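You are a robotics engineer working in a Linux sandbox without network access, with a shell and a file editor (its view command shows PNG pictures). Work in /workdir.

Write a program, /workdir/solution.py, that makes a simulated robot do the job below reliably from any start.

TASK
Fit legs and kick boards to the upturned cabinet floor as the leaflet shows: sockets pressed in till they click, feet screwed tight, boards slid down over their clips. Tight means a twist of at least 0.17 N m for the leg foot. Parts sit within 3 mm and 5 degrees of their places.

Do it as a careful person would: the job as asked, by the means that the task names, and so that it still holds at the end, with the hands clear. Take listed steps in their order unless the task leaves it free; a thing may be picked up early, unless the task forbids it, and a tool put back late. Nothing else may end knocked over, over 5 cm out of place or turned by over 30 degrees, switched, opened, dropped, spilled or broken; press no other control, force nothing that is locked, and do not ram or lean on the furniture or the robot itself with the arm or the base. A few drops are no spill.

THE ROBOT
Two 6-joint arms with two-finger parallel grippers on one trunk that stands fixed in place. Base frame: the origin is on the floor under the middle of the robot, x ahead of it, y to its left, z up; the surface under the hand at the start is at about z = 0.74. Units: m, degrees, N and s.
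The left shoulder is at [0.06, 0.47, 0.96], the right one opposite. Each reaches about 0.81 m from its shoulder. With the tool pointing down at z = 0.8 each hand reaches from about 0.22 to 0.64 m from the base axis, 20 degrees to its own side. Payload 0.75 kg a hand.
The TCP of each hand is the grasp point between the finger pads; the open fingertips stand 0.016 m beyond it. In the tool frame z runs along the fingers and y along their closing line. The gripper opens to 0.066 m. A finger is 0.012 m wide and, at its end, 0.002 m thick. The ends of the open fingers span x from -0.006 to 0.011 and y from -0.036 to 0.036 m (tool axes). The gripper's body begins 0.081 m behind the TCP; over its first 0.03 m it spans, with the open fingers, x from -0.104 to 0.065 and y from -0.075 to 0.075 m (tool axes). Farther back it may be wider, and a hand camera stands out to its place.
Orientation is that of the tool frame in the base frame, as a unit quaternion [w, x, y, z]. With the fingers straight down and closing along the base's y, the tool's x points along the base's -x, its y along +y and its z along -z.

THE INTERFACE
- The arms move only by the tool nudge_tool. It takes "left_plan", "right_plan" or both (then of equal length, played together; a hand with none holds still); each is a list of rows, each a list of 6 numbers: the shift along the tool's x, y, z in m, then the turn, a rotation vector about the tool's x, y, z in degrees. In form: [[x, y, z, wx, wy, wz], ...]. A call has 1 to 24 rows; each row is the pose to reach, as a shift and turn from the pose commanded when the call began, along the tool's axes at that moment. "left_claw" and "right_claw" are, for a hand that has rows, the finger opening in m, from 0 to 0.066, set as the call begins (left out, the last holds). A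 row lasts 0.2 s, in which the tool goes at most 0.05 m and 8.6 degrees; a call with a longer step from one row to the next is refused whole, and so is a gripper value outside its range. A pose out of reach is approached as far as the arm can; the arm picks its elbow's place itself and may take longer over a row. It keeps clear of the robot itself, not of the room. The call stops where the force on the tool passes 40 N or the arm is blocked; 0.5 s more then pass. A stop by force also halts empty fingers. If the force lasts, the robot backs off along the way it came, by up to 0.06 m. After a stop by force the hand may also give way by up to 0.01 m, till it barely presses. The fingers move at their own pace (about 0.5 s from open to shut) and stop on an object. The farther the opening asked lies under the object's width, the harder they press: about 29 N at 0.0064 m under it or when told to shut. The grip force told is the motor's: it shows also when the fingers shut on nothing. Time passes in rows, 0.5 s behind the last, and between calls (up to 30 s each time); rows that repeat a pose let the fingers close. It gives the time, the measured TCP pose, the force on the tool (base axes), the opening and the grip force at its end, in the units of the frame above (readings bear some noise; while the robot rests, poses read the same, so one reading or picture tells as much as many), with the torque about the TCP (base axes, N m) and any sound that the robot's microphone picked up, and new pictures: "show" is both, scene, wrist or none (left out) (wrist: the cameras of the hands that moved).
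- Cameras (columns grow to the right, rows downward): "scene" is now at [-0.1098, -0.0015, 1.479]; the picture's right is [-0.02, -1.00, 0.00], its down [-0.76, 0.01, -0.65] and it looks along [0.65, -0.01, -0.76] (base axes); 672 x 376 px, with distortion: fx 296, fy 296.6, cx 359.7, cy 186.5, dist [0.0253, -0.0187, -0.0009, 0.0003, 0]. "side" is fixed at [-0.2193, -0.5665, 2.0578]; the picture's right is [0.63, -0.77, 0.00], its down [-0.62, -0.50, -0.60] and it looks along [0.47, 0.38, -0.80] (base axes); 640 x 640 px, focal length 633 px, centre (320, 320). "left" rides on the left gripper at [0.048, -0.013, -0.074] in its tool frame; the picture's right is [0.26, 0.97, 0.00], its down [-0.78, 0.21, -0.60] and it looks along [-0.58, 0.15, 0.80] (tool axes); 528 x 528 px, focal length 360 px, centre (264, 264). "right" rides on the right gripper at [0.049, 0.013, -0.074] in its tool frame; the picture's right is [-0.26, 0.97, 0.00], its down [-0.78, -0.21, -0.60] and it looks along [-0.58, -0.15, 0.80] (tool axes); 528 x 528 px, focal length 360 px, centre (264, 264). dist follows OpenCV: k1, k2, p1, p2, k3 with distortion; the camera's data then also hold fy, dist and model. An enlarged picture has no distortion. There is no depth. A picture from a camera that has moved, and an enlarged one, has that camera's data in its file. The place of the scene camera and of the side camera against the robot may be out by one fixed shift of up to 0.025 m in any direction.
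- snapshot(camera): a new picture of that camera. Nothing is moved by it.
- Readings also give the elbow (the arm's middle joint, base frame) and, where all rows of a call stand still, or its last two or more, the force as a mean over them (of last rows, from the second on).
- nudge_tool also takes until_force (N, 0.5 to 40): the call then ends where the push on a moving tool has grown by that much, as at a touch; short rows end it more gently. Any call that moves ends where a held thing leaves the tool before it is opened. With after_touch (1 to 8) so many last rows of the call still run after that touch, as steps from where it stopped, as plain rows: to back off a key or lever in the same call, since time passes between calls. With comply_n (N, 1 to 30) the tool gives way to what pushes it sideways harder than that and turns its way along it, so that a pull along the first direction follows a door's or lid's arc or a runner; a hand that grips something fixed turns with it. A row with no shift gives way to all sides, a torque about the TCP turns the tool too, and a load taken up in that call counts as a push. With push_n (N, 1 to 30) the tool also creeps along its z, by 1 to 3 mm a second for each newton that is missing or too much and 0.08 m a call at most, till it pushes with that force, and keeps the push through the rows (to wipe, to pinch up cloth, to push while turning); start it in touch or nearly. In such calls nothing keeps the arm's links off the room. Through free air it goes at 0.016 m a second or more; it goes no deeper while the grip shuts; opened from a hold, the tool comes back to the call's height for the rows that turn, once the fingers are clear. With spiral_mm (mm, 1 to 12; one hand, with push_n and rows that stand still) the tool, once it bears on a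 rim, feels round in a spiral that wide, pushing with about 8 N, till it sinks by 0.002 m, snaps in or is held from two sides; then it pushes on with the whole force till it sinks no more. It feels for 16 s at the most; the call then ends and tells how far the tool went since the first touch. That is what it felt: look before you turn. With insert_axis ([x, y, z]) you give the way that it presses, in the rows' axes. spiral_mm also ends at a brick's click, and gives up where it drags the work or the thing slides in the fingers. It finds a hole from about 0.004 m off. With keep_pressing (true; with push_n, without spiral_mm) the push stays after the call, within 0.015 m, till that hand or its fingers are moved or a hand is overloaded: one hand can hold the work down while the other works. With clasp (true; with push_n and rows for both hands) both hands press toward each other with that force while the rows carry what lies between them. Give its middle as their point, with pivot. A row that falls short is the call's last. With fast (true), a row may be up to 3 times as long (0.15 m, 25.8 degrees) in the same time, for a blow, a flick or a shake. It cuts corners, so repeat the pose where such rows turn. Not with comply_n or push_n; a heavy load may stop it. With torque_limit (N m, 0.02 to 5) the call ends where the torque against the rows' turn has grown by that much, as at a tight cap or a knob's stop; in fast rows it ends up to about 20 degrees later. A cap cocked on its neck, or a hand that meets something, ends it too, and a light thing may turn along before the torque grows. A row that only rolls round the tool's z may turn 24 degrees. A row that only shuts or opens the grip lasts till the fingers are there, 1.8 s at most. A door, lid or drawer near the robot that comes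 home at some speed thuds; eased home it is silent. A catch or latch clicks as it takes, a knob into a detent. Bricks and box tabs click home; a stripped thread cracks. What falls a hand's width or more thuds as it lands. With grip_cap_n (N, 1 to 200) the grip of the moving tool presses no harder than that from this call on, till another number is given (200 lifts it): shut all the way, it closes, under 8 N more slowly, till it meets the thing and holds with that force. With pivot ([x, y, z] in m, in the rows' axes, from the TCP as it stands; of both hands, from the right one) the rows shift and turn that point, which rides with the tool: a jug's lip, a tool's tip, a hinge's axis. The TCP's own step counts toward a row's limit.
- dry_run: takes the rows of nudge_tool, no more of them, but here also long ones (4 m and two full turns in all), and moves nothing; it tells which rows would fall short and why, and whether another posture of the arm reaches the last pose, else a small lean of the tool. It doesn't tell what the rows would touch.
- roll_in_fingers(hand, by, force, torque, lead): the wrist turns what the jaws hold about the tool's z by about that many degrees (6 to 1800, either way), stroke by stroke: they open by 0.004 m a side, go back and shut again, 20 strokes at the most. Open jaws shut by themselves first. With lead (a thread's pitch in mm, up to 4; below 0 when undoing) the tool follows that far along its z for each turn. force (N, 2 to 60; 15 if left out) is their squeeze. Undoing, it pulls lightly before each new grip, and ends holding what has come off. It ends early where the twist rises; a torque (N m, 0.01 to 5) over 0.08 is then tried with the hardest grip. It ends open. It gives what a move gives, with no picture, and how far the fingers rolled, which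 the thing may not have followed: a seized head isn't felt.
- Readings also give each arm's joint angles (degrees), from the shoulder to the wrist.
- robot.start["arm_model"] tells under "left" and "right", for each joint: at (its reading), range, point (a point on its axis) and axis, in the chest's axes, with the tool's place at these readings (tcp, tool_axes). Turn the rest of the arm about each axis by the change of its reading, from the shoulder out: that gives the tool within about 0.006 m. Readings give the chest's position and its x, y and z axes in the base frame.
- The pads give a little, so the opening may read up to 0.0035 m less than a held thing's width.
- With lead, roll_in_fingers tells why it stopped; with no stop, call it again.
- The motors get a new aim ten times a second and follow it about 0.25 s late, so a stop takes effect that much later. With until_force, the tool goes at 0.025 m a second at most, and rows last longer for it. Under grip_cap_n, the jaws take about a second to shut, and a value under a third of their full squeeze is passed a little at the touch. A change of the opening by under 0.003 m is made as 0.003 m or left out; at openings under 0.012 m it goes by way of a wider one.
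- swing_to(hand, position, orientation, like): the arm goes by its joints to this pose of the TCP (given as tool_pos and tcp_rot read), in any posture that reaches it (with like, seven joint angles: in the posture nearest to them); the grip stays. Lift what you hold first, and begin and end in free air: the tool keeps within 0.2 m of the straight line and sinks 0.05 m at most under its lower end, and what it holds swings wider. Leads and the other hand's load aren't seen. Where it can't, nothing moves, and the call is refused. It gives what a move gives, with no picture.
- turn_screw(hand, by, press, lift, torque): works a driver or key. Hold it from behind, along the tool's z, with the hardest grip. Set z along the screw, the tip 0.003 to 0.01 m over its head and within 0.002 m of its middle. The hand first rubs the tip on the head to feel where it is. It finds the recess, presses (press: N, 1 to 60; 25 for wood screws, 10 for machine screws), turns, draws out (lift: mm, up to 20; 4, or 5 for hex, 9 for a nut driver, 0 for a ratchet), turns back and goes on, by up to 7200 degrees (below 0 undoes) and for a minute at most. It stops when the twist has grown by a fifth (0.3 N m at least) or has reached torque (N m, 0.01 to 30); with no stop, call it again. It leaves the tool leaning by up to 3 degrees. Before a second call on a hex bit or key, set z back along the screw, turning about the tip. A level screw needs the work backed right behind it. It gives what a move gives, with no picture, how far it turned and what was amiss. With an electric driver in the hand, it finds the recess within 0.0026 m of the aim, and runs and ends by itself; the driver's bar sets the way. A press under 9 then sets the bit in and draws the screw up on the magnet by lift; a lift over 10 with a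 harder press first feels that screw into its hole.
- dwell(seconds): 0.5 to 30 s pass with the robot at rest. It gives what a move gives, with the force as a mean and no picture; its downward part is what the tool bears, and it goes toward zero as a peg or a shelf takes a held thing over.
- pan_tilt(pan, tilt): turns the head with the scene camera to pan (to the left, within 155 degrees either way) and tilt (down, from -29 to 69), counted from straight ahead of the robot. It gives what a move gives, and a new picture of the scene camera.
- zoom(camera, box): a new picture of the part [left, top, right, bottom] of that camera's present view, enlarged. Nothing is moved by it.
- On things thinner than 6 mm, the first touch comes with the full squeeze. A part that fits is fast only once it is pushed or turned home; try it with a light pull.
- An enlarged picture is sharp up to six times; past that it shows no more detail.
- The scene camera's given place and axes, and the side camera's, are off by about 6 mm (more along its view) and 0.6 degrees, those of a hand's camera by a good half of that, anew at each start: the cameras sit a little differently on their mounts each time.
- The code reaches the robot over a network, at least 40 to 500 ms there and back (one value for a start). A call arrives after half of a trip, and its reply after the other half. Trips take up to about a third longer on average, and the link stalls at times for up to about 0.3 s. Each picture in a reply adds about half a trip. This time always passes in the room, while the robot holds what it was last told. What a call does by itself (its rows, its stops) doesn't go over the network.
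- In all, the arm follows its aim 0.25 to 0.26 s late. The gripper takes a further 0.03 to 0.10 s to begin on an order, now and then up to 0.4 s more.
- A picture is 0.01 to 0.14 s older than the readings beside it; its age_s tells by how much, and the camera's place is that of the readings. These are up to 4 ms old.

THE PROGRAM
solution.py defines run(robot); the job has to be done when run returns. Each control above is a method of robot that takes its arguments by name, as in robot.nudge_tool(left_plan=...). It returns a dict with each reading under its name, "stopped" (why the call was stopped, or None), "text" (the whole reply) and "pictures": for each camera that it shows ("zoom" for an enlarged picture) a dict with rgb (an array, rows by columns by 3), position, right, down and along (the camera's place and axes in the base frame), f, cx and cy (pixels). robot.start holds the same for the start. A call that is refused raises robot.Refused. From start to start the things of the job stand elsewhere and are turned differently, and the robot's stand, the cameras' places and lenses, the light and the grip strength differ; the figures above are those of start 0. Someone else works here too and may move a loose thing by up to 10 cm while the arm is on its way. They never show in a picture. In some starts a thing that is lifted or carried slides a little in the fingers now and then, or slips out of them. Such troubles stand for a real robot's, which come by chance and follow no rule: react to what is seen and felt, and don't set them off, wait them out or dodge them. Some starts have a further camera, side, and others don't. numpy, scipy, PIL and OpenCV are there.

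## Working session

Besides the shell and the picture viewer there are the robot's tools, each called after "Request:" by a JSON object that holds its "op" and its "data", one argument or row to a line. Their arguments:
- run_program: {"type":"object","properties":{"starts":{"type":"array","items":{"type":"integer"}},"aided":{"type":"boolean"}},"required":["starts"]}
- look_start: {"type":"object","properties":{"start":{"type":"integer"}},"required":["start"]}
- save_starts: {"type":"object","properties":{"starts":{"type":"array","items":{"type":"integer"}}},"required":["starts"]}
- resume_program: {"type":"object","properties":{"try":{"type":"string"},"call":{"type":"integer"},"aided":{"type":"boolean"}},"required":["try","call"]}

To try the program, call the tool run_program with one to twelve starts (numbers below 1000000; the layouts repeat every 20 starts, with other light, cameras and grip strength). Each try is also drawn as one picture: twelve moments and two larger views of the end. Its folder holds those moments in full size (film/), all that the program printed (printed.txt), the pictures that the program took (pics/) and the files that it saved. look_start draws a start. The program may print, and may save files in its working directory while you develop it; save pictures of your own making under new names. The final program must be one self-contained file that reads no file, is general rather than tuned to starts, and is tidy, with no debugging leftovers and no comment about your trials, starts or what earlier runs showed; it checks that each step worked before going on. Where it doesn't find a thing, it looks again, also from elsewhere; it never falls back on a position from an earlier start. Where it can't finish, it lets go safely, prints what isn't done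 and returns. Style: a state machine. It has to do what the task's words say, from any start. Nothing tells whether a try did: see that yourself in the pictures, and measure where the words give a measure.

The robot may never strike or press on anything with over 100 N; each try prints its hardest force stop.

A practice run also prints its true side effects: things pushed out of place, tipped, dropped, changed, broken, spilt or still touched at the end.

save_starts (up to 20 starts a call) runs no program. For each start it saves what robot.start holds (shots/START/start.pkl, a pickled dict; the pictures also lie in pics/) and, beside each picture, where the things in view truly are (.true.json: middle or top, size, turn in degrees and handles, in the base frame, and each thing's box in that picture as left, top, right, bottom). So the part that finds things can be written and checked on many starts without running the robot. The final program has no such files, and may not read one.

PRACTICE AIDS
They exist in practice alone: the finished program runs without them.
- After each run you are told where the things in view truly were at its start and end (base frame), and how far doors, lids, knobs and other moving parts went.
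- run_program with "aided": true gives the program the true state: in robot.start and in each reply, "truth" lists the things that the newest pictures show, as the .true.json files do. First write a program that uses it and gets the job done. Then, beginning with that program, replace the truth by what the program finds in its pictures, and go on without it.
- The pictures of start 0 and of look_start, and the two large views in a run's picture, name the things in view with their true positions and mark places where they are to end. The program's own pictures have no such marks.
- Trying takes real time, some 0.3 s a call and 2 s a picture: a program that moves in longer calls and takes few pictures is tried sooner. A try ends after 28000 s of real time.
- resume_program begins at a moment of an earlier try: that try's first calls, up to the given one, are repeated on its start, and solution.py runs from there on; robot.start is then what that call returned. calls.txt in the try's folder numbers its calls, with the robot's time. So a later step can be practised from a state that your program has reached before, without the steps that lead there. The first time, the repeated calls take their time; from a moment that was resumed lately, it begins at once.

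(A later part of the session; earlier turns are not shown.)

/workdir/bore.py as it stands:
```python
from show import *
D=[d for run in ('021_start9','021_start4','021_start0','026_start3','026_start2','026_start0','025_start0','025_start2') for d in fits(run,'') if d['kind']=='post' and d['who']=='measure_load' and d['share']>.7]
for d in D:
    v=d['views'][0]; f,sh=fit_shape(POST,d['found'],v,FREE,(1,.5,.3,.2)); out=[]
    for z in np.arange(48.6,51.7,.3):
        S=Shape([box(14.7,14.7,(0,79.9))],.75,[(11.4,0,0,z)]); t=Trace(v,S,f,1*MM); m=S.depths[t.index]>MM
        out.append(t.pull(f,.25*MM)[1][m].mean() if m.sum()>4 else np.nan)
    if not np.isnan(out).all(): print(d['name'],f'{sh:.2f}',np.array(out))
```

```bash
cd /workdir && cat src/p9_job.py build.py dev_rec.py
```

```text
# ---------------------------------------------------------------- the job

MOST_SETBACKS = 16
MOST_FETCHES = 70


class Job:
    """The state machine: each state is a method that gives the next one."""

    def __init__(self, robot):
        self.robot = robot
        self.hands = [Hand(robot, "left"), Hand(robot, "right")]
        self.head = self.world = self.pick = self.routes = self.doubted = None
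        self.setbacks = self.fetches = self.searches = self.fumbles = 0
        self.urgency = {}

    def run(self, state):
        while state and self.setbacks < MOST_SETBACKS + 10:
            try:
                state = state()
            except (Trouble, self.robot.Refused, ValueError, LookupError) as trouble:
                print(f"Setback: {trouble}.")
                self.setbacks += 1
                state = self.recover
        self.report()

    def report(self):
        done = [thing.seat for thing in self.world.things if thing.fast] if self.world else []
        left = collections.Counter(seat.kind.name for seat in SEATS if seat not in done)
        print("Not done: " + ", ".join(f"{count} x {name}" for name, count in left.items()) if left else "All parts are fitted.")

    def clear_for(self, worker=None):
        """Park every hand but the one that is to work."""
        for hand in self.hands:
            if hand is not worker:
                hand.park()

    def urgent(self, thing):
        """Whether a loose part lies on the cabinet floor, or will be shut in by what is fitted before it."""
        world = self.world
        key = thing, thing.frame.tobytes(), world.open_seats()[0].kind
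        if key not in self.urgency and world.panel.covers(thing.middle[None], 0.13)[0]:
            later, seat = world.foreseen(thing.kind)
            now, then = (Routes(one, self.hands, seat).ease(thing) for one in (world, later))
            self.urgency[key] = now < HOPELESS and (world.on_floor(thing) or then > max(now + 6, 12))
        return self.urgency.get(key, False)

    # States

    def calibrate(self):
        for hand in self.hands:
            hand.swing(hand.rest)
        self.head = Head(self.robot)
        self.world = World(calibrate(self.head, self.hands))
        for hand in self.hands:
            hand.world, hand.parked = self.world, True
        return self.survey

    def survey(self):
        """Find what is missing with the head's camera."""
        self.clear_for()
        finder = Finder(self.head.overview(self.world.bench, 2, 3), self.world)
        finder.review()
        finder.complete()
        self.world.adopt()
        return self.search if any(map(self.world.missing, PARTS)) and self.searches < 6 else self.choose

    def search(self):
        """Look for what is still missing with the hands' cameras, from new places each time."""
        world = self.world
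        self.searches += 1
        for (x, y), hand in itertools.product(((0, 0.08), (0.17, 0.1), (0.1, 0.33), (-0.1, 0.33), (0, 0.52)), self.hands):
            for joints in lookouts(hand, world.floor @ shift(x, y * hand.sign), 3)[self.searches % 3:][:1]:
                if any(map(world.missing, PARTS)):
                    self.clear_for(hand)
                    hand.travel(joints, OPEN)
                    Finder(hand.look(), world).add(PARTS, 0.5, lying=True)
        world.adopt()
        return self.choose

    def choose(self):
        """Settle what to do next, and with which hand."""
        world, seats = self.world, self.world.open_seats()
        if self.doubted:
            return self.inspect
        if any(thing.seat and not thing.fast for thing in world.things):
            return self.fasten
        if not seats or self.fetches >= MOST_FETCHES:
            return self.finish
        urgent = [thing for thing in world.loose(*PARTS) if self.urgent(thing)]
        for thing in (thing for thing in urgent if thing.kind is not seats[0].kind):
            later, seat = world.foreseen(thing.kind)
            self.routes = Routes(later, self.hands, seat)
            self.routes.add_detours([thing], use_floor=False)
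            cost, self.pick = self.routes.best_detour(Routes(world, self.hands, seat).picks([thing], (0, *SKEWS)))
            if cost < HOPELESS:
                return self.fetch
        things = world.loose(seats[0].kind)
        for group, seat in itertools.product(([thing for thing in things if thing in urgent], things), seats):
            if group:
                self.routes = Routes(world, self.hands, seat)
                cost, self.pick = self.routes.best_pick(group)
                if cost < HOPELESS:
                    return self.fetch
        self.setbacks += 4
        world.things = [thing for thing in world.things if thing not in things]
        world.phantoms += things
        raise Trouble(f"no {seats[0].kind.name} was found that a hand can fit")

    def fetch(self):
        pick, hand = self.pick, self.pick.arm
        self.fetches += 1
        self.clear_for(hand)
        if not hand.approach(pick):
            return self.choose
        pick.thing.origin = pick.thing.frame
        hand.take(pick)
        hand.lift()
        hand.measure_load()
        return self.deliver

    def deliver(self):
        """Fit the load, unless it is not its turn or another grip would do much better."""
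        hand, routes, thing = self.pick.arm, self.routes, self.pick.thing
        if routes.world is not self.world or routes.extra[self.pick.index] >= 1:
            return self.put_down
        grip = inverse(hand.hold)
        costs = routes.fitting_costs(hand, grip[None], np.array([hand.width]), [thing])[:, 0]
        if costs.min() > REGRIP + 1 and costs.min() > min(routes.set_down(hand, grip, hand.width, thing)[0], HOPELESS):
            return self.put_down
        self.doubted = routes.seat
        hand.fit(routes.seat, routes.twins[costs.argmin()])
        if thing.kind not in (SOCKETS, FEET):
            rise = hand.gauge(thing)
            if np.isnan(rise):
                return self.check
            thing.fast = rise < 2 * MM
        self.doubted = None
        return self.check

    def put_down(self):
        """Stand the load on a free spot, or else where it came from."""
        hand = self.pick.arm
        self.fumbles += 1
        if self.fumbles > 3:
            hand.abandon()
        else:
            spot = self.routes.set_down(hand, inverse(hand.hold), hand.width, hand.load)[1]
            hand.set_down(hand.load.origin if spot is None else spot)
        return self.check

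    def fasten(self):
        """Screw or push home the part that stands in its seat."""
        world = self.world
        thing = next(thing for thing in world.things if thing.seat and not thing.fast)
        if thing.kind in BOARDS:
            self.routes = Routes(world, self.hands, thing.seat)
            self.pick = min(self.routes.picks([thing]), key=lambda pick: pick.cost)
            return self.shift_board
        hand, how = (best_sweep if thing.kind is FEET else best_push)(world, self.hands, thing)
        self.clear_for(hand)
        self.doubted = thing.seat
        (hand.screw if thing.kind is FEET else hand.tamp)(thing, how)
        thing.frame, thing.fast, self.doubted = world.home(thing.seat), True, None
        return self.check

    def shift_board(self):
        """Move a fitted board within its play."""
        hand, board = self.pick.arm, self.pick.thing
        self.clear_for(hand)
        hand.reseat(self.pick)
        if hand.gauge(board) > 2 * MM:
            raise Trouble(f"the {board.kind.name} is not home")
        board.fast = True
        return self.check

    def inspect(self):
        """Look closely at a seat where something went wrong: is a part in it, and if not, are its guides there?"""
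        world, seat, self.doubted = self.world, self.doubted, None
        part = next((thing for thing in world.things if thing.seat is seat), Thing(seat.kind, world.berth(seat), seat))
        elsewhere = part not in world.things and self.pick.thing in world.loose(seat.kind) and not self.pick.thing.covers(part.middle[None])[0]
        for thing in [part] * (not elsewhere) + [guide for guide in world.guides(seat) if guide.kind in (POSTS, *BOARDS)]:
            hand, posture = best_lookout(world, self.hands, thing)
            self.clear_for(hand)
            hand.travel(posture, OPEN)
            rise = hand.gauge(thing, 0.3 if thing in world.things else 0.56)
            if np.isnan(rise):
                world.things = [other for other in world.things if other is not thing]
            elif thing is part:
                world.things = [other for other in world.things if other is not part and (other.seat or other.kind is not part.kind)]
                world.things.append(part)
                part.fast = rise < 2 * MM and part.kind not in (SOCKETS, FEET)
                break
        return self.check

    def check(self):
        """See where the cabinet floor lies now, and whether the loose things are still in their places."""
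        world, self.fumbles = self.world, 0
        self.clear_for()
        finder = Finder(self.head.overview(world.bench, 1, 2), world)
        finder.find_floor()
        finder.review_boards()
        changed = finder.review() or any(map(world.missing, PARTS))
        return self.finish if self.setbacks >= MOST_SETBACKS else self.survey if changed else self.choose

    def recover(self):
        """Get the working hand free, and remember the pose in which things went wrong."""
        if not self.world:
            return self.calibrate if self.setbacks < 4 else None
        for hand in (hand for hand in self.hands if not hand.parked):
            self.world.failures.append((hand, hand.tool_at(hand.wanted)))
            hand.withdraw()
        if any(hand.load for hand in self.hands):
            return self.put_down
        return self.finish if self.setbacks >= MOST_SETBACKS else self.check

    def finish(self):
        self.clear_for()


def run(robot):
    job = Job(robot)
    job.run(job.calibrate)
"""python3 build.py                     -> solution.py (final)
   python3 build.py dev [exp.py] [runs/X/sNNNN.pkl] -> with recorder, extra files, a state to resume from
   python3 build.py lib                 -> lib.py (for offline work)"""
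import base64, glob, sys
text = '\n\n'.join(open(f).read().strip('\n') + '\n' for f in sorted(glob.glob('/workdir/src/p*.py')))
dev = '\n\n' + open('/workdir/dev_rec.py').read()
open('/workdir/lib.py', 'w').write(text + dev)
if sys.argv[1:] != ['lib']:
    if sys.argv[1:]:
        text += dev
    for f in sys.argv[2:]:
        text += '\n\n' + (open(f).read() if f.endswith('.py') else f'RESUME = {base64.b64encode(open(f, "rb").read())!r}\n')
    compile(text, 'solution.py', 'exec')
    open('/workdir/solution.py', 'w').write(text)
import resource as _rs, pickle as _pk, time as _tm, traceback as _tb, base64 as _b64, sys as _sys, builtins as _bi
np.set_printoptions(precision=2, suppress=True, linewidth=170)
KINDS = {k.name: k for k in PARTS + (STRIPS, RACKS, PANELS, CARDS)}
SHAPES = {id(k.shape): k.name for k in KINDS.values()}
RESUME = None
R = None
class Recorder:
    def __init__(s, robot, first=0):
        global R; R = s
        s._r = robot; s.start = robot.start; s.Refused = robot.Refused; s.log = []; s.n = first; s.t0 = _tm.time(); s.out = open('o.txt', 'w'); s.hands = []; s.time = 0; s.spent = 0; s.fits = []; s.stroke = None
    def __getattr__(s, name):
        f = getattr(s._r, name)
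        def call(**k):
            t = _tm.time(); r = f(**k); s.n += 1; s.time = r.get('time_s', s.time); s.spent += _tm.time() - t
            s.log.append(dict(n=s.n, name=name, args=k, reply={a: b for a, b in r.items() if a not in ('pictures', 'text')}, aims=[h.aim for h in s.hands]))
            if r.get('heard') or r.get('stopped'): s.say('   !!', name, r.get('heard'), r.get('stopped'))
            return r
        return call
    def say(s, *a):
        _bi.print(f'[{s.n}]', *a, file=s.out, flush=True)
    def save(s, **more):
        _pk.dump(dict(log=s.log, **more), open('log.pkl', 'wb'))
def mmdeg(T): return pose_step(T) * np.repeat([1e3, 1 / DEG], 3)
def base_diff(a, b): return np.r_[(b[:3, 3] - a[:3, 3]) * 1e3, pose_step(b @ inverse(a))[3:] / DEG]
def extra(r): return [l for l in r['text'].split('\n') if not l.startswith(('left_', 'right_', 'chest', 'head', 'time', 'left joints', 'right joints'))]
def pack_things(things): return [(t.kind.name, t.frame, SEATS.index(t.seat) if t.seat else None, t.score, t.fast) for t in things]
def unpack_things(rows): return [Thing(KINDS[n], f, None if s is None else SEATS[s], *more[:2]) for n, f, s, *more in rows]
def pack(job):
    w = job.world
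    hands = [dict({k: v for k, v in h.__dict__.items() if k not in ('robot', 'world', 'load', 'lens')}, load=w.things.index(h.load) if h.load in w.things else None,
                  lens={k: v for k, v in h.lens.items() if k != 'rgb'}) for h in job.hands]
    v = job.head.whole
    return dict(n=R.n, hands=hands, things=pack_things(w.things), bench=w.bench, head=(job.head.correction, v.frame, v.focal, v.centre),
                seat=SEATS.index(job.routes.seat) if job.routes else None, counts=(job.setbacks, job.fetches, job.searches))
def unpack(d, robot):
    real = Hand.__init__; Hand.__init__ = lambda *a: None
    job = Job(robot); Hand.__init__ = real
    things = unpack_things(d['things']); w = job.world = World(things[0].frame); w.things += things[1:]; w.bench = d['bench']
    for h, s in zip(job.hands, d['hands']):
        h.parked = False; h.wanted = s['aim']
        h.__dict__.update(s); h.robot, h.world, h.load = robot, w, None if s['load'] is None else w.things[s['load']]
        if not h.load: h.hold, h.nose = np.eye(4), PAD
        h.lens = dict(h.lens, rgb=np.zeros((528, 528, 3), np.uint8))
    job.head = Head.__new__(Head); c, f, focal, centre = d['head']; job.head.robot, job.head.correction = robot, c
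    job.head.whole = View(dict(rgb=np.zeros((376, 672, 3), np.uint8), f=focal, cx=centre[0] + .5, cy=centre[1] + .5), f)
    job.routes = None if d['seat'] is None else Routes(w, job.hands, SEATS[d['seat']])
    job.setbacks, job.fetches, job.searches = d.get('counts', (0, 0, 0))
    return job
def pack_view(v):
    return dict(png=cv2.imencode('.png', v.rgb)[1], frame=v.frame, f=v.focal, cx=v.centre[0] + .5, cy=v.centre[1] + .5, **getattr(v, 'meta', {}))
def wrap(owner, name, before=None, after=None):
    real = getattr(owner, name, None)
    if real is None: return
    def call(*a, **k):
        if before: before(*a, **k)
        r = real(*a, **k)
        if after: after(r, *a, **k)
        return r
    setattr(owner, name, call)
def instrument():
    real_locate, real_fit, count = locate, fit_shape, itertools.count()
    R.pending = []
    def record(who, shape, start, r, free, view, others):
        R.pending.append(dict(who=who, kind=SHAPES[id(shape)], start=start, found=r[0], share=r[1], free=free, view=view, others=[(SHAPES[id(s)], f, m) for s, f, m in others]))
    def loc(shape, view, frames, shifts, free, others=(), *a, **k):
        r = real_locate(shape, view, frames, shifts, free, others, *a, **k)
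        record(_sys._getframe(1).f_code.co_name, shape, frames[len(frames) // 2], r, free, view, others); return r
    def fit(shape, frame, view, free=LEVEL, blurs=(1.5, 0.8, 0.5, 0.3), others=(), *a, **k):
        r = real_fit(shape, frame, view, free, blurs, others, *a, **k)
        if _sys._getframe(1).f_code.co_name == 'find_floor': R.floor_share = r[1]
        return r
    globals()['locate'], globals()['fit_shape'] = loc, fit
    def said(*a):
        if a and str(a[0]).startswith('Setback') and not isinstance(_sys.exc_info()[1], Trouble): R.say(_tb.format_exc())
        shares(); R.say('>>>', *a); _bi.print(*a) if not str(a[0]).startswith('Setback') else None
    globals()['print'] = said
    def shares(final=None):
        if not R.pending: return ''
        best = max(R.pending, key=lambda d: d['share'])
        if final is not None: best = min(R.pending, key=lambda d: np.abs(d['found'] - final).sum())
        R.pending = []
        _pk.dump(dict({k: v for k, v in best.items() if k != 'view'}, views=[pack_view(best['view'])]), open(f'f{R.n:04d}_{next(count)}.pkl', 'wb'))
        return f"{best['share']:.2f}"
    def meta(v, h, *a, **k): v.meta = dict(tool=h.tool, gap=h.opening)
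    wrap(Arm, 'look', after=meta)
    def keep_overview(v, *a, **k): _pk.dump(pack_view(v), open(f'ov{R.n:04d}.pkl', 'wb'))
    wrap(Head, 'overview', after=keep_overview)
    def state(job, *a, **k): _pk.dump(pack(job), open(f's{R.n:04d}.pkl', 'wb'))
    def chosen(r, job):
        p = job.pick; clock = f't={R.time:.0f} real={_tm.time() - R.t0:.0f}/{R.spent:.0f} mem={_rs.getrusage(0).ru_maxrss >> 10}'; R.save(last=pack(job))
        if r == job.fetch: R.say(f'== {p.thing.kind.name} #{SEATS.index(job.routes.seat)} {p.arm.side} at', (p.thing.middle * 1e3).round(), f'tilt {tilt_of(p.thing.frame @ p.approach):.0f} cost {p.cost:.1f}', clock)
        else: R.say('==', r.__name__, clock)
    def overdue(job):
        if _tm.time() - R.t0 > REAL_CAP and job.setbacks < MOST_SETBACKS: R.say('>>> OVERDUE'); job.fetches = MOST_FETCHES; job.doubted = None
    wrap(Job, 'choose', state, chosen); wrap(Job, 'deliver', state); wrap(Job, 'choose', overdue)
    def trouble(job):
        if job.routes and job.routes.kind is TRIMS or _tm.time() - R.t0 > REAL_CAP: job.setbacks += 3
    wrap(Job, 'recover', trouble)
    def seen0(h, t): R.was = t.frame
    wrap(Hand, 'sight', seen0, lambda r, h, t: R.say('  seen', base_diff(R.was, t.frame).round(1), shares(t.frame)))
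    def hold0(h, *a, **k): R.was = h.hold
    wrap(Hand, 'measure_load', hold0, lambda r, h, *a, **k: R.say('  in hand', base_diff(R.was, h.hold), f'gap {h.opening * 1e3:.1f}', shares(h.load.frame)))
    wrap(Hand, 'measure_guide', None, lambda r, h, g, m: R.say('  guide', g.kind.name, ((apply(r, m[None])[0] - m) * 1e3).round(1), (pose_step(r)[3:] / DEG).round(1), shares()))
    wrap(Hand, 'gauge', None, lambda r, h, t, *a: R.say(f'  gauge {t.kind.name} {r * 1e3:.1f}', shares()))
    wrap(Hand, 'turn_wheel', None, lambda r, h, tools, sq: R.say(f'  wheel n={len(tools)} sq={sq} twist {r:.2f}', (h.offset(tools[0]) * np.repeat([1e3, 1 / DEG], 3)).round(1)))
    wrap(Hand, 'screw', lambda h, f, sweep: R.say(f'  screw #{SEATS.index(f.seat)} {h.side} sweep {len(sweep) * SWEEP_STEP} tilt {tilt_of(sweep[0]):.0f}'))
    wrap(Hand, 'tamp', lambda h, t, tool: (setattr(R, 'entry', tool), R.say(f'  tamp #{SEATS.index(t.seat)} {h.side} tilt {tilt_of(tool):.0f}')))
    wrap(Hand, 'set_down', lambda h, f: (setattr(R, 'entry', None), R.say('  set down at', (f[:3, 3] * 1e3).round())))
    wrap(Hand, 'take', lambda *a: setattr(R, 'entry', None))
    def seat1(r, h, seat): e = R.entry = r[0]; t = e @ inverse(h.hold); R.say('  entry', base_diff(raised(h.world.floor @ seat.frame, seat.depth), e)[[0, 1, 2, 5]], f'tilt {tilt_of(t):.0f}', (h.solve(t) / DEG).round())
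    wrap(Hand, 'probe', lambda h, e, reach: setattr(R, 'entry', e)); wrap(Hand, 'thread_rails', lambda *a: setattr(R, 'entry', None), lambda e, *a: setattr(R, 'entry', e))
    wrap(Hand, 'survey_seat', after=seat1)
    def stroke0(h, tool, heights, way=-1, force=0.0, *a, **k): R.stroke = (R.entry if getattr(R, 'entry', None) is not None else tool, heights[-1], force if h.load or force else -1)
    wrap(Hand, 'stroke', stroke0)
    def sent(r, h, *a, **k):
        if R.stroke:
            tool, height, force = R.stroke
            R.say(f'    to {height * 1e3:.1f} F{force:.0f}:' if force >= 0 else '    free', (h.offset(tool) * np.repeat([1e3, 1 / DEG], 3)).round(1), h.force.round())
        R.stroke = None
    wrap(Arm, 'send', after=sent)
    wrap(Hand, 'park', lambda h: setattr(R, 'entry', None) if not h.parked else None)
    def rev0(f): R.was = list(f.world.things)
    wrap(Finder, 'review', rev0, lambda r, f: r and R.say('  GONE', [(t.kind.name, (t.middle[:2] * 1e3).round().tolist(), round(t.score, 2)) for t in R.was if t not in f.world.things]))
    wrap(Finder, 'complete', rev0, lambda r, f: R.say('  NEW', [(t.kind.name[:6], *(t.middle[:2] * 1e3).round().astype(int).tolist(), round(float(t.score), 2), 'up' if t.kind.upright(t.frame) else 'LYING') for t in f.world.things if t not in R.was and (len(R.was) > 1 or t.score < .5)], 'missing', [k.name for k in PARTS if f.world.missing(k)]))
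    wrap(Finder, 'review_boards', None, lambda r, f: [R.say('  board', t.kind.name, mmdeg(inverse(f.world.home(SEATS[16 + BOARDS.index(t.kind)])) @ t.frame)[[0, 1, 2, 5]].round(1), t.seat is not None, t.fast) for t in f.world.all(*BOARDS) if f.world.on_floor(t)])
    wrap(Hand, 'lower', lambda h, s, e: setattr(R, 'entry', raised(e, max(-h.sunk(e), 0))))
    wrap(Hand, 'touch_boards', lambda h, e: setattr(R, 'entry', leaning(e, 0, 0)), lambda r, h, e: R.say(f'  touch {(r - e)[2, 3] * 1e3:.1f}'))
    wrap(Hand, 'spread_boards', lambda h, e, p: setattr(R, 'entry', leaning(e, 0, 0)), lambda r, h, e, p: (R.say(f'  spread {p} {r}', (h.joints / DEG).round()), _pk.dump(pack_view(h.look()), open(f'h{R.n:04d}.pkl', 'wb'))))
    wrap(Hand, 'hook_trim', None, lambda r, h, e, p: R.say('  hooked', r is not None, (h.offset(e) * np.repeat([1e3, 1 / DEG], 3)).round(1), h.force.round()))
    wrap(World, 'move_floor', lambda w, f: R.say('  floor', base_diff(w.floor, f)[[0, 1, 5]], f'{R.floor_share:.2f}'))
def begin(robot):
    d = _pk.loads(_b64.b64decode(RESUME)) if RESUME else None
    robot = Recorder(robot, d['n'] if d else 0); instrument()
    job = unpack(d, robot) if d else Job(robot); robot.hands = job.hands
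    return robot, job
def resume_state(job):
    hand = next((h for h in job.hands if h.load), None)
    if not hand: return job.choose
    grip = inverse(hand.hold); r = job.routes
    k = np.abs(r.twins[:, None] @ r.grips - grip).sum((2, 3)).min(0).argmin()
    hand.load.origin = hand.load.frame
    job.pick = Pick(0, hand.load, hand, grip, grip, k, hand.width, hand.width + .01)
    return job.deliver
MOST_SETBACKS = 8
REAL_CAP = 7200
def main(robot, job):
    job.run(resume_state(job) if RESUME else job.calibrate)
def run(robot):
    robot, job = begin(robot)
    try: main(robot, job)
    except Exception: robot.say(_tb.format_exc()); _bi.print(_tb.format_exc()[-300:])
    robot.say(f'END t={robot.time:.0f} real={_tm.time() - robot.t0:.0f}/{robot.spent:.0f}'); robot.save(last=pack(job) if job.world else None)
```

```bash
cd /workdir && cat tol.py tmp/bore.py tmp/endfit.py ev.sh rg.sh lg.py par.sh; ls runs | tail -12; ls tmp | head -100
```

```text
"""tol.py 'name sx sy x4, long x y a, short x y a, trim x y a' (mm): errors in the floor's frame"""
import sys, numpy as np
LEGS=np.array([[-65,85],[-65,-85],[65,-85],[65,85]])
NOM={'long':((-108.8+3.35,15),-90),'short':((7.5,-128.8+3.35),0),'trim':((-108.8+3.3,-128.8+3.3),-90)}
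for line in sys.stdin:
    w=line.split()
    if not w: continue
    v=np.array(w[1:],float); S=v[:8].reshape(4,2); c=S.mean(0); d=S-c
    L=np.array([LEGS[np.argmin(np.linalg.norm(LEGS-p,axis=1))] for p in d])
    a=np.arctan2((L[:,0]*d[:,1]-L[:,1]*d[:,0]).sum(),(L*d).sum()); R=np.array([[np.cos(a),-np.sin(a)],[np.sin(a),np.cos(a)]])
    out=f'{w[0]} floor {c.round(1)} {np.degrees(a):.1f}'
    for (n,(p,ang)),(x,y,t) in zip(NOM.items(),v[8:].reshape(-1,3)):
        e=R.T@(np.array([x,y])-c)-p; out+=f' | {n} {e.round(1)} ={np.linalg.norm(e):.1f} {(t-np.degrees(a)-ang+45)%90-45:.1f}deg'
    print(out)
import sys; sys.path.insert(0,'/workdir')
from show import *
ang=np.arange(24)*np.pi/12
def stat(v,f):
    eye=apply(inverse(f),v.eye[None])[0]; top=eye[2]>.04; z=.0799*top
    facing=abs(eye[2]-z)/np.linalg.norm(eye-[0,0,z])
    if 0<eye[2]<.08: return None
    rings=[apply(f,np.c_[np.cos(ang)*r*MM,np.sin(ang)*r*MM,np.full(24,z)]) for r in (9.6,13)]
    ok=v.clear(rings[0])&v.clear(rings[1])
    if ok.sum()<8: return None
    a,b=[v.sample(v.shades,v.pixels(p[ok])).mean(1) for p in rings]
    return top,facing,ok.sum(),np.median(b-a),np.median(abs(b-a)),np.mean(abs(b-a))
rows=[]
for run in sorted(glob.glob('runs/030*')+glob.glob('runs/028*')):
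    run=run.split('/')[1]
    for fn in sorted(glob.glob(f'runs/{run}/f[0-9]*.pkl')):
        d=pickle.load(open(fn,'rb'))
        if d['kind']!='post' or d['who']=='measure_guide' and run!='030_start25': continue
        s=stat(unview(d['views'][0]),d['found'])
        if s: rows.append((s[4],run,fn.split('/')[-1][:5],d['who'],*s))
rows.sort()
for r in rows[:40]: print(r[1:4],np.round(r[4:],2))
print(len(rows),np.percentile([r[0] for r in rows],[25,50,75]))
import sys; sys.path.insert(0,'/workdir')
from show import *
ims=[]
for run in sys.argv[1:]:
    d=list(fits(run,''))[-1]; v=d['views'][0]
    last=pickle.load(open(f'runs/{run}/log.pkl','rb'))['last']; T=unpack_things(last['things']); W=World(T[0].frame); W.things+=T[1:]
    items=[]
    for t in W.all(TRIMS,*BOARDS):
        home=W.home(t.seat); oth=screens(W.things,t)
        f,s=locate(t.kind.shape,v,turned(t.kind.shape,home,(-6,-3,0,3,6) if t.kind is TRIMS else (0,)),np.concatenate([disc(5*MM,1.2*MM)+z*MM*UP for z in (-2,0,2)]),FREE,oth,5,blurs=FINE_BLURS)
        ref=np.array([[0,0,.09],[0,0,0]]) if t.kind is TRIMS else np.array([[-t.seat.away*t.kind.shape.high[0],-.008,z] for z in (.09,0)])
        e=(apply(inverse(W.floor)@f,ref)-apply(t.seat.frame,ref))*1e3
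        print(run[-2:],t.kind.name[:5],f'{s:.2f} top',e[0].round(1),'bottom',e[1].round(1),'rot',(pose_step(inverse(W.floor)@f@inverse(t.seat.frame))[3:]/DEG).round(1)); items.append((t.kind.shape,f))
    ims.append(v.rgb.copy())
grid(ims,3,'tmp/s.jpg',1)
#!/bin/bash
# ev.sh RUN [from] [to]: main events
awk -F'[][]' -v a=${2:-0} -v b=${3:-99999} '$2>=a && $2<=b' runs/$1/o.txt | grep "^\[[0-9]*\] ==\|>>>\|GONE\|NEW\|!! .*stopped\|thud\|pop\|crack\|set down" | sed 's/ real=[0-9/]*//; s/ mem=[0-9]*//; s/; the commanded pose.*//; s/>>> Setback://' | cut -c1-130
#!/bin/bash
# rg.sh RUN from to: full log
awk -F'[][]' -v a=$2 -v b=$3 '$2>=a && $2<=b' runs/$1/o.txt | grep -v "free\|floor \[.*\] 0\.[0-9]*$" | sed 's/ real=[0-9/]*//; s/; the commanded pose.*//; s/  */ /g' | cut -c1-130
"""lg.py RUN from to : per-call readings"""
from lib import *
import sys,pickle
D=pickle.load(open(f'runs/{sys.argv[1]}/log.pkl','rb')); job=unpack(D['last'],None)
for l in D['log']:
    if int(sys.argv[2])<=l['n']<=int(sys.argv[3]):
        r,k=l['reply'],l['args']
        if 'time_s' not in r: print(l['n'],l['name'],k); continue
        h=job.hands[0 if 'left_plan' in k or k.get('hand')=='left' else 1]; h.read(r)
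        print(l['n'],l['name'][:5],h.side[0],len(k.get(h.side+'_plan',[])),k.get(h.side+'_claw',''),f"t={r['time_s']}",(h.tool[:3,3]*1e3).round(1),(h.joints/DEG).round(1),'F',h.force.round(),'M',h.moment,f'gap {h.opening*1e3:.1f}',r[h.side+'_grasp_force'],r.get('heard',''))
#!/bin/bash
# par.sh script.py args... : runs the script on two halves of the args
export OMP_NUM_THREADS=1 OPENBLAS_NUM_THREADS=1
s=$1; shift; a=(); b=(); i=0
for x in "$@"; do if (( i % 2 )); then b+=($x); else a+=($x); fi; i=$((i+1)); done
python3 $s "${a[@]}" > tmp/o1 2>&1 & python3 $s "${b[@]}" > tmp/o2 2>&1; wait; cat tmp/o1 tmp/o2
028_start21
028_start33
028_start36
029_start23
029_start34
029_start41
030_start22
030_start25
030_start27
030_start30
030_start39
030_start54
a.png
a.txt
b.png
bore.py
c.png
cal.pkl
col.pkl
dbg.py
det0.jpg
det1.jpg
det10.jpg
det11.jpg
det12.jpg
det13.jpg
det14.jpg
det15.jpg
det16.jpg
det17.jpg
det18.jpg
det19.jpg
det2.jpg
det3.jpg
det4.jpg
det5.jpg
det6.jpg
det7.jpg
det8.jpg
det9.jpg
e7.npy
ed.py
endfit.py
hookgeo.py
hull.npz
lay.py
mask.py
mem.py
miss.py
o1
o2
obs.py
p.png
pathroom.py
pecks.py
plan.out
plan.txt
rect.py
rev.py
s.jpg
selfc.py
src_ctx5
src_ctx7a
src_ctx8a
src_ctx9a
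src_run030
stiff.npy
t.py
trimonly.py
world0.pkl
world1.pkl
world10.pkl
world11.pkl
world12.pkl
world13.pkl
world14.pkl
world15.pkl
world16.pkl
world17.pkl
world18.pkl
world19.pkl
world2.pkl
world3.pkl
world4.pkl
world5.pkl
world6.pkl
world7.pkl
world8.pkl
world9.pkl
```

```bash
cd /workdir && grep -n "board\b\|board " runs/030_start22/o.txt | head -40; echo; awk '/== long board/{p=1} p' runs/030_start22/o.txt | cut -c1-150 | head -210
```

```text
468:[915] == long board #16 right at [ 433. -444.  785.] tilt 10 cost 0.0 t=2173 real=2316/2069 mem=367
470:[917] == long board #16 right at [ 427. -439.  793.] tilt 10 cost 0.0 t=2179 real=2320/2072 mem=367
493:[947]   gauge long board nan 0.94
495:[952]   board long board [ 2.1  0.7  0.  -0.1] True False
497:[954]   gauge long board -1.9 0.78
499:[958]   board long board [ 2.1  0.7  0.  -0.1] True False
508:[970]   gauge long board -1.7 0.88
510:[975]   board long board [-0.6 -0.8  0.   0.1] True True
511:[975] == short board #17 right at [ 421. -515.  793.] tilt 0 cost 0.3 t=2293 real=2463/2210 mem=367
538:[1009]   gauge short board -2.0 0.85
540:[1013]   board short board [ 0.   0.4  0.  -0.1] True True
541:[1013]   board long board [-0.5 -0.8  0.   0.1] True True
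549:[1024]   guide short board [ 0.   0.5 -0.8] [ 0.   0.  -0.1] 0.64
551:[1027]   guide long board [-0.6  1.5 -1.8] [ 0.   0.  -0.2] 0.86
572:[1050]   board short board [-0.7  0.2  0.   0.1] True True
573:[1050]   board long board [-0.9 -0.7  0.  -0.3] True True

[915] == long board #16 right at [ 433. -444.  785.] tilt 10 cost 0.0 t=2173 real=2316/2069 mem=367
[917]   seen [-6.6  4.9  8.   0.   0.  -0.2] 0.85
[917] == long board #16 right at [ 427. -439.  793.] tilt 10 cost 0.0 t=2179 real=2320/2072 mem=367
[919]   seen [ 0.5  0.1  0.   0.   0.  -0. ] 0.75
[920]     free [-0.6  0.4 -1.  -0.  -0.1 -0.1] [ 0. -0.  2.]
[921]     free [-0.1 -0.1  0.1 -0.1  0.2  0.1] [ 1. -0.  1.]
[924]   in hand [ 0.34  0.31  0.56 -0.11 -0.93 -0.36] gap 15.6 0.94
[927]   in hand [-0.09 -0.25 -0.38  0.2   0.83  0.26] gap 15.6 0.93
[928]   guide clip [-0.2  0.8  0.4] [ 0.   0.  -1.3] 0.86
[930]   in hand [ 2.12 -0.04  0.06  0.04  0.24  0.11] gap 15.6 0.82
[931]   guide clip [-0.8  1.4  0.4] [ 0.   0.  -1.3] 0.81
[931]   entry [-0.43  1.15  0.42 -0.25] tilt 10 [ 49.  27.  88.   6.  57. 136.]
[932]     to 12.0 F0: [-4.6 -7.9  4.8 -1.1  0.5  0.2] [-3. -4. -4.]
[933]     to 0.0 F0: [-3.  -0.6 -2.7 -0.3  0.2  0.2] [ 0.  1. -1.]
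[934]     to 0.0 F0: [-0.1  0.1 -1.2  0.1  0.1  0.3] [-0.  1. -1.]
[935]     to 0.0 F0: [-0.7  0.3 -1.5 -0.   0.1  0.2] [ 1.  1. -1.]
[936]     to -5.5 F1: [ 0.3 -0.4 -5.7 -0.  -0.1 -0. ] [ 1.  0. -1.]
[937]   in hand [ 0.06 -0.   -0.17  0.05  0.21 -0.03] gap 15.6 0.92
[938]     to -5.5 F1: [ 0.6 -0.7 -6.1  0.1  0.1 -0.1] [ 0.  0. -0.]
[939]   in hand [ 0.98  0.02 -0.33  0.13 -0.07  0.01] gap 15.6 0.92
[940]     to -17.2 F0: [  1.5  -1.9 -17.7  -0.2   0.   -0. ] [-0. -0. -2.]
[941]     to -29.7 F0: [  2.5  -1.6 -29.2  -0.2  -0.2  -0.2] [-0.  0. -2.]
[942]     to -41.2 F0: [  2.2  -1.8 -42.6  -0.3  -0.1  -0.4] [-0. -0. -2.]
[943]     to -43.7 F3: [  2.2  -1.7 -43.2  -0.1   0.1  -0.3] [-1. -0.  6.]
[944]     to 0.0 F0: [  2.1  -1.7 -43.2  -0.1   0.1  -0.2] [-2. -2.  2.]
[947]   gauge long board nan 0.94
[952]   floor [-0.   -0.04  0.01] 0.80
[952]   board long board [ 2.1  0.7  0.  -0.1] True False
[952] == inspect t=2249 real=2411/2161 mem=367
[954]   gauge long board -1.9 0.78
[958]   floor [-0.01 -0.    0.  ] 0.80
[958]   board long board [ 2.1  0.7  0.  -0.1] True False
[958] == fasten t=2261 real=2419/2169 mem=367
[960]   seen [-0.2 -0.6  0.   0.   0.  -0.2] 0.76
[961]     free [ 1.2 -0.7 -0.4  0.1 -0.2 -0.1] [-0.  0.  1.]
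[962]     free [ 0.4 -0.3  0.3  0.1  0.1 -0.1] [-0.  0.  1.]
[964]     to 16.0 F0: [-0.9 -0.7 12.6 -0.3  0.3 -0.1] [ 0.  2. -5.]
[965]     to -12.0 F0: [ -0.3  -1.  -12.5  -0.3   0.3  -0.1] [ 0. -1.  6.]
[966]     to -12.6 F3: [ -0.3  -1.  -12.5  -0.3   0.2  -0.2] [ 2.  1. 11.]
[967]     to 0.0 F0: [ -0.4  -1.  -12.6  -0.3   0.2  -0.2] [-2. -4.  4.]
[970]   gauge long board -1.7 0.88
[975]   floor [ 0.02  0.01 -0.01] 0.81
[975]   board long board [-0.6 -0.8  0.   0.1] True True
[975] == short board #17 right at [ 421. -515.  793.] tilt 0 cost 0.3 t=2293 real=2463/2210 mem=367
[977]   seen [-0.4 -0.4  0.   0.   0.   0.1] 0.78
[978]     free [-0.5 -1.2 -0.3 -0.1 -0.1 -0.1] [-0.  0.  2.]
[979]     free [-0.9 -0.6 -0.7 -0.1  0.3 -0.2] [ 1. -1.  1.]
[982]   in hand [-0.22  0.56  0.74 -0.41 -0.35 -0.29] gap 15.6 0.87
[985]   in hand [ 1.02 -0.25  0.59  0.06  0.62  0.16] gap 15.6 0.85
[986]   guide clip [-0.7 -0.3  0.2] [ 0.  0. -1.] 0.63
[988]   in hand [-1.14  0.08 -0.32 -0.01 -0.68 -0.21] gap 15.6 0.84
[989]   guide clip [-0.2 -0.3 -0.3] [0.  0.  0.2] 0.72
[989]   entry [-0.49 -0.26 -0.08 -0.04] tilt 1 [31. 26. 85. -1. 69. 31.]
[990]     to 12.0 F0: [-7.6 -1.6  4.6 -0.6  0.9 -0.2] [-4. -2. -2.]
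[991]     to 0.0 F0: [-0.2 -0.9 -2.4  0.   0.1 -0. ] [ 1. -0. -2.]
[992]     to 0.0 F0: [-0.1 -1.5  0.6 -0.2  0.3  0.1] [ 1.  1. -0.]
[993]     to 0.0 F0: [-0.2 -1.9 -2.  -0.2  0.1  0.1] [-1. -1. -2.]
[994]     to 0.0 F0: [ 0.7  0.3  0.7  0.1 -0.1  0.1] [-0. -0. -1.]
[995]     to -5.5 F1: [-0.5 -0.6 -5.1 -0.1  0.1  0.1] [ 1.  0. -1.]
[996]   in hand [ 0.37 -0.04 -0.32  0.14  0.2  -0.02] gap 15.6 0.85
[997]     to -8.3 F3: [ -2.2  -1.  -10.8  -0.2   0.3   0.1] [ 1.  0. -1.]
[998]   in hand [ 0.03  0.   -0.09  0.02  0.02 -0.  ] gap 15.6 0.84
[999]     to -5.5 F1: [-1.   0.2 -6.  -0.1 -0.   0.1] [ 1.  1. -1.]
[1000]   in hand [ 0.18 -0.01 -0.09  0.03  0.1   0.03] gap 15.6 0.84
[1001]     to -17.8 F0: [ -1.    1.3 -18.   -0.2   0.3   0.1] [-0. -1. -2.]
[1002]     to -30.0 F0: [  0.5   1.8 -29.   -0.2   0.1   0.1] [ 1.  0. -1.]
[1003]     to -41.0 F0: [ -0.1   1.4 -40.1  -0.2   0.    0.1] [ 0.  0. -1.]
[1004]     to -43.5 F0: [ -0.8   0.6 -43.3  -0.3   0.1   0. ] [-0.  0. -0.]
[1005]     to -43.5 F3: [ -0.8   0.7 -44.3  -0.2   0.    0. ] [1. 0. 7.]
[1006]     to 0.0 F0: [ -0.8   0.7 -44.3  -0.2   0.    0. ] [1. 0. 5.]
[1009]   gauge short board -2.0 0.85
[1013]   floor [-0.    0.08  0.01] 0.81
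[1013]   board short board [ 0.   0.4  0.  -0.1] True True
[1013]   board long board [-0.5 -0.8  0.   0.1] True True
[1013] == corner trim #18 right at [ 655. -375.  785.] tilt 15 cost 0.1 t=2366 real=2556/2301 mem=367
[1015]   seen [ 1.1 -0.4  0.   0.   0.  -0.4] 0.56
[1016]     free [-1.   1.6 -1.5 -0.2  0.2  0.2] [-2. -0.  1.]
[1017]     free [ 2.3  2.2  3.1  0.1 -0.8  0.1] [-1.  0.  2.]
[1018]     free [-0.9  0.2 -1.3  0.2  0.3 -0.1] [-4. -0.  1.]
[1021]   in hand [ 0.4  -1.03  1.04  0.31  0.27 -0.38] gap 26.7 0.58
[1023]   in hand [ 0.08  0.   -0.15 -0.06 -0.12 -0.35] gap 26.7 0.79
[1024]   guide short board [ 0.   0.5 -0.8] [ 0.   0.  -0.1] 0.64
[1026]   in hand [ 0.09  0.07 -0.04 -0.02  0.07  0.05] gap 26.7 0.86
[1027]   guide long board [-0.6  1.5 -1.8] [ 0.   0.  -0.2] 0.86
[1027]   entry [-0.7   0.54 -1.3  -0.14] tilt 15 [ 34.   5. 108.  13.  57. -62.]
[1029]     to 0.0 F0: [-4.3 -5.4  4.2 -0.   0.1 -0.2] [ 0. -0.  1.]
[1030]     to -5.5 F0: [-3.1 -2.6 -0.3  0.4 -0.2 -0.4] [ 3.  0. 12.]
[1031]   in hand [ 1.92  0.36 -0.93 -0.31  1.44 -0.17] gap 26.7 0.82
[1032]     to 8.0 F0: [-5.3 -2.5  8.3 -0.  -0.   0.1] [-1. -0. -4.]
[1032]   touch 0.4
[1033]     to 0.0 F0: [-0.4  0.9  9.2  0.1 -0.1  0.3] [ 4.  3. -0.]
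[1034]     to 0.0 F0: [-3.8 -2.8 -3.4 -0.1 -0.4 -0. ] [ 5.  3. -1.]
[1035]     to -4.0 F2: [-4.  -2.9 -8.3  0.1 -0.4  0.3] [1. 1. 1.]
[1035]   spread 4.5 True [ 36.  22.  86.   9.  81. -54.]
[1037]     to -2.0 F0: [ -2.4  -1.4 -18.   13.4 -15.2   0.3] [1. 0. 2.]
[1038]   in hand [ 0.19  0.1  -0.13 -0.08  0.11 -0.01] gap 26.7 0.76
[1038]   hooked True [ -2.9  -0.9 -17.   -0.1  -0.2   0.3] [1. 0. 2.]
[1039]     to -29.5 F0: [ -0.3   0.1 -29.9  -0.1   0.   -0.1] [2. 1. 1.]
[1040]     to -41.9 F0: [ -0.    0.3 -42.1  -0.1   0.1  -0.2] [-0. -0.  2.]
[1041]     to -54.1 F0: [  0.3   0.8 -54.1  -0.   -0.    0.1] [0. 1. 1.]
[1042]     to -66.1 F0: [  0.4   0.8 -66.6  -0.   -0.1   0.1] [1. 1. 1.]
[1043]     to -73.1 F0: [ -0.2   0.4 -72.7   0.   -0.1  -0. ] [1. 0. 1.]
[1046]   gauge corner trim -0.5 0.87
[1050]   floor [-0.03  0.02 -0.01] 0.80
[1050]   board short board [-0.7  0.2  0.   0.1] True True
[1050]   board long board [-0.9 -0.7  0.  -0.3] True True
[1050] == finish t=2440 real=2653/2395 mem=367
[1050] >>> All parts are fitted.
[1050] END t=2440 real=2653/2395
```

```bash
cd /workdir; python3 tmp/endfit.py 030_start54 030_start27 030_start30 030_start22 030_start39; ls runs/030_start22 | grep -v "^[fsoh][0-9v]"; cat runs/030_start22/printed.txt | head; cat show.py plan.py tmp/trimonly.py
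```

```text
54 long  0.80 top [-1.3  0.2  1.1] bottom [-0.9  0.8  1.2] rot [ 0.4 -0.2 -0.4]
54 corne 0.80 top [-0.9  0.5  0.2] bottom [-1.7 -0.6  0.2] rot [-0.7  0.5 -0.6]
54 short 0.74 top [ 0.1 -1.7  2.8] bottom [ 0.  -3.3  2.8] rot [-1.   0.   0.2]
27 long  0.92 top [-0.2  0.4 -2.3] bottom [-0.7  2.3 -2.3] rot [ 1.2  0.3 -0.7]
27 short 0.97 top [ 1.5  0.2 -3.4] bottom [ 1.6  0.9 -3.4] rot [ 0.4 -0.  -0. ]
27 corne 0.89 top [ 0.9 -0.9 -3.7] bottom [ 0.1  0.7 -3.7] rot [1.1 0.5 4.2]
30 long  0.86 top [ 0.   2.3 -2.2] bottom [-0.6  3.6 -2.2] rot [ 0.8  0.4 -0.1]
30 corne 0.88 top [-0.4 -2.4 -4.1] bottom [ 0.1  2.6 -4. ] rot [ 3.2 -0.4  1.4]
30 short 0.88 top [ 0.5 -1.2 -3.7] bottom [ 4.1 -1.6 -3.6] rot [-0.2 -2.3  0.2]
22 short 0.67 top [-1.  -0.8  1.4] bottom [-0.6 -2.7  1.4] rot [-1.2 -0.2 -0.1]
22 corne 0.82 top [-3.   2.4 -2.1] bottom [-4.   0.4 -2.1] rot [-1.3  0.6 -5.9]
22 long  0.80 top [-2.5 -0.1  1.6] bottom [-2.6 -0.9  1.6] rot [-0.5  0.  -1. ]
39 long  0.83 top [-2.8  2.  -1.4] bottom [-2.7  2.  -1.4] rot [ 0.1 -0.1 -0.7]
39 short 0.84 top [-0.2 -1.  -1.7] bottom [ 1.2 -1.8 -1.7] rot [-0.5 -0.9  0.3]
39 corne 0.73 top [-2.7 -0.2 -1.9] bottom [-1.3 -0.8 -1.9] rot [-0.4 -0.9 -0.5]
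calls.txt
film
film.png
log.pkl
o.txt
pics
printed.txt
solution.py
All parts are fitted.
"""show.py RUN call[_k] ... : overlays of the fits made at these calls -> tmp/s.jpg"""
from dv import *
import sys
def unview(d):
    v=View(dict(d,rgb=cv2.imdecode(d['png'],1)),d['frame']); v.d=d
    if 'gap' in d: v.screens=[(Hulls(finger(1,d['gap'])+finger(-1,d['gap'])),d['tool'],2.5*MM)]
    return v
def fits(run,pat):
    for f in sorted(glob.glob(f'runs/{run}/f{pat or "[0-9]"}*.pkl'),key=lambda f:(f.split('/')[-1][:5],int(f.split('_')[-1][:-4]))):
        d=pickle.load(open(f,'rb')); d['views']=[unview(v) for v in d['views']]; d['others']=[(KINDS[n].shape,fr,m) for n,fr,m in d['others']]; d['shape']=KINDS[d['kind']].shape; d['name']=f.split('/')[-1][1:-4]
        yield d
if __name__=='__main__':
    ims=[]
    for c in sys.argv[2:]:
        for d in fits(sys.argv[1],c.zfill(4) if '_' not in c else c.split('_')[0].zfill(4)+'_'+c.split('_')[1]):
            for v in d['views']:
                I=draw(v,[(d['shape'],d['found'])],1,d['others']); cv2.putText(I,f"{d['name']} {d['who']} {d['share']:.2f}",(4,16),0,.5,(255,255,0),1); ims.append(I)
    grid(ims,min(len(ims),3 if len(ims)<7 else 4),'tmp/s.jpg',1 if len(ims)<7 else .8)
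"""offline kinematic run of the whole Job with perfect perception"""
from det import *
import lib, traceback
class Fake:
    start=pickle.load(open('/workdir/shots/0/start.pkl','rb'))
    class Refused(Exception): pass
LOG=[]
class FakeHand(Hand):
    pad=0; rows=0; calls=0; rise=0
    def send(s,aims,claw=None,**k):
        rows=s.rows_to(aims,3 if k.get('fast') else 1); FakeHand.rows+=len(rows); FakeHand.calls+=1+len(rows)//24
        s.aim=aims[-1]; q=s.aim-s.lead(s.aim,s.sense); s.joints=s.aim-s.lead(q,s.sense)
        if claw is not None: s.opening=max(min(claw,OPEN),s.pad)
    def follow(s,path,claw=None,extra=0.):
        if len(path)>8 and s.travelling:
            c=np.array([s.joints,*path]); p=np.linspace(c[:-1],c[1:],6).reshape(-1,6); r=s.room(p).min()
            if r<2*MM: LOG.append(f'[room {r*1e3:.0f}]')
        Hand.follow(s,path,claw,extra)
    travelling=False
    def travel(s,*a):
        s.travelling=True
        try: Hand.travel(s,*a)
        finally: s.travelling=False
    def swing(s,j): s.aim=j+s.lead(j,0); s.joints=j; s.sense=np.zeros(6)
    def sight(s,t): pass
    def take(s,p):
        s.pad=p.width-.6*MM; Hand.take(s,p); s.pad=0
    def measure_load(s): s.load.frame=s.tool@s.hold
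    def check_load(s): pass
    def measure_guide(s,g,m): return np.eye(4)
    def clicked(s): return True
    def yield_to(s,*a,**k): return 0
    def set_down(s,f): LOG.append('down'); Hand.set_down(s,f)
    def gauge(s,t,*a):
        h=s.world.home(t.seat)
        if t.kind is FEET: t.frame=raised(h,max(t.frame[2,3]-h[2,3]-s.rise,0)); s.rise=0
        elif s.tamped: t.frame=h
        s.tamped=False
        return t.frame[2,3]-h[2,3]
    tamped=False
    def tamp(s,t,tool): LOG.append(f'tamp{s.side[0]}{tilt_of(tool):.0f}'); s.tamped=True; Hand.tamp(s,t,tool)
    def turn_wheel(s,tools,sq):
        Hand.turn_wheel(s,tools,sq); s.rise+=len(tools)*5/360*PITCH; return .4 if sq>10 else .1
    def screw(s,f,sw): LOG.append(f'sw{s.side[0]}{len(sw)*5}/{tilt_of(sw[0]):.0f}'); Hand.screw(s,f,sw)
class FakeJob(Job):
    def check(s):
        s.fumbles=0
        for b in s.world.all(*BOARDS):
            if b.seat and not b.shifts: b.fast=False
        s.clear_for(); return s.choose if s.setbacks<8 else None
    def survey(s): return None
    def fetch(s):
        p=s.pick; n=SEATS.index(s.routes.seat)
        if p.cost>4 or n>15 or s.routes.world is not s.world: LOG.append(f'{p.thing.kind.name[:2]}{n}{p.arm.side[0]}{tilt_of(p.thing.frame@p.approach):.0f}c{p.cost:.0f}')
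        else: LOG.append(p.arm.side[0])
        return Job.fetch(s)
def said(*a):
    LOG.append('<<'+str(a[0])+'>>')
    if sys.exc_info()[1] is not None and not isinstance(sys.exc_info()[1],Trouble): LOG.append(traceback.format_exc())
lib.print=said
def make(s):
    V,c=L(s); W=world(s,c); j=FakeJob(Fake); j.hands=[FakeHand(Fake,d['side']) for d in c['arms']]; j.world=W
    for h,d in zip(j.hands,c['arms']): h.__dict__.update(d); h.world=W; h.swing(h.rest); h.parked=True
    return j
if __name__=='__main__':
    for s in map(int,sys.argv[1:]):
        LOG.clear(); FakeHand.rows=FakeHand.calls=0; t0=time.time(); j=make(s); j.run(j.choose)
        print(s,f'{time.time()-t0:.0f}s n={j.fetches} rows={FakeHand.rows} calls={FakeHand.calls}',' '.join(LOG),flush=True)
import sys; sys.path.insert(0,'/workdir')
from plan import *
def late(s):
    j=make(s); W=j.world
    W.things=[t for t in W.things if t.kind not in PARTS or t.kind is TRIMS]
    for seat in SEATS[:-1]:
        t=Thing(seat.kind,W.home(seat),seat); t.fast=True; t.shifts=1; W.things.append(t)
    return j
if __name__=='__main__':
  wrap(Hand,'touch_boards',None,lambda r,h,e:print_('touch',((r-e)[2,3]*1e3).round(1)))
  wrap(Hand,'spread_boards',None,lambda r,h,e,p:print_('spread',r,(h.offset(leaning(e,0,0))*np.repeat([1e3,1/DEG],3)).round(1)))
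  wrap(Hand,'hook_trim',None,lambda r,h,e,p:print_('hooked',r is not None,(h.offset(e)*np.repeat([1e3,1/DEG],3)).round(1)))
  import builtins; print_=builtins.print
  for s in map(int,sys.argv[1:]):
    LOG.clear(); j=late(s); j.setbacks=6; j.run(j.choose); print_(s,' '.join(LOG))
```

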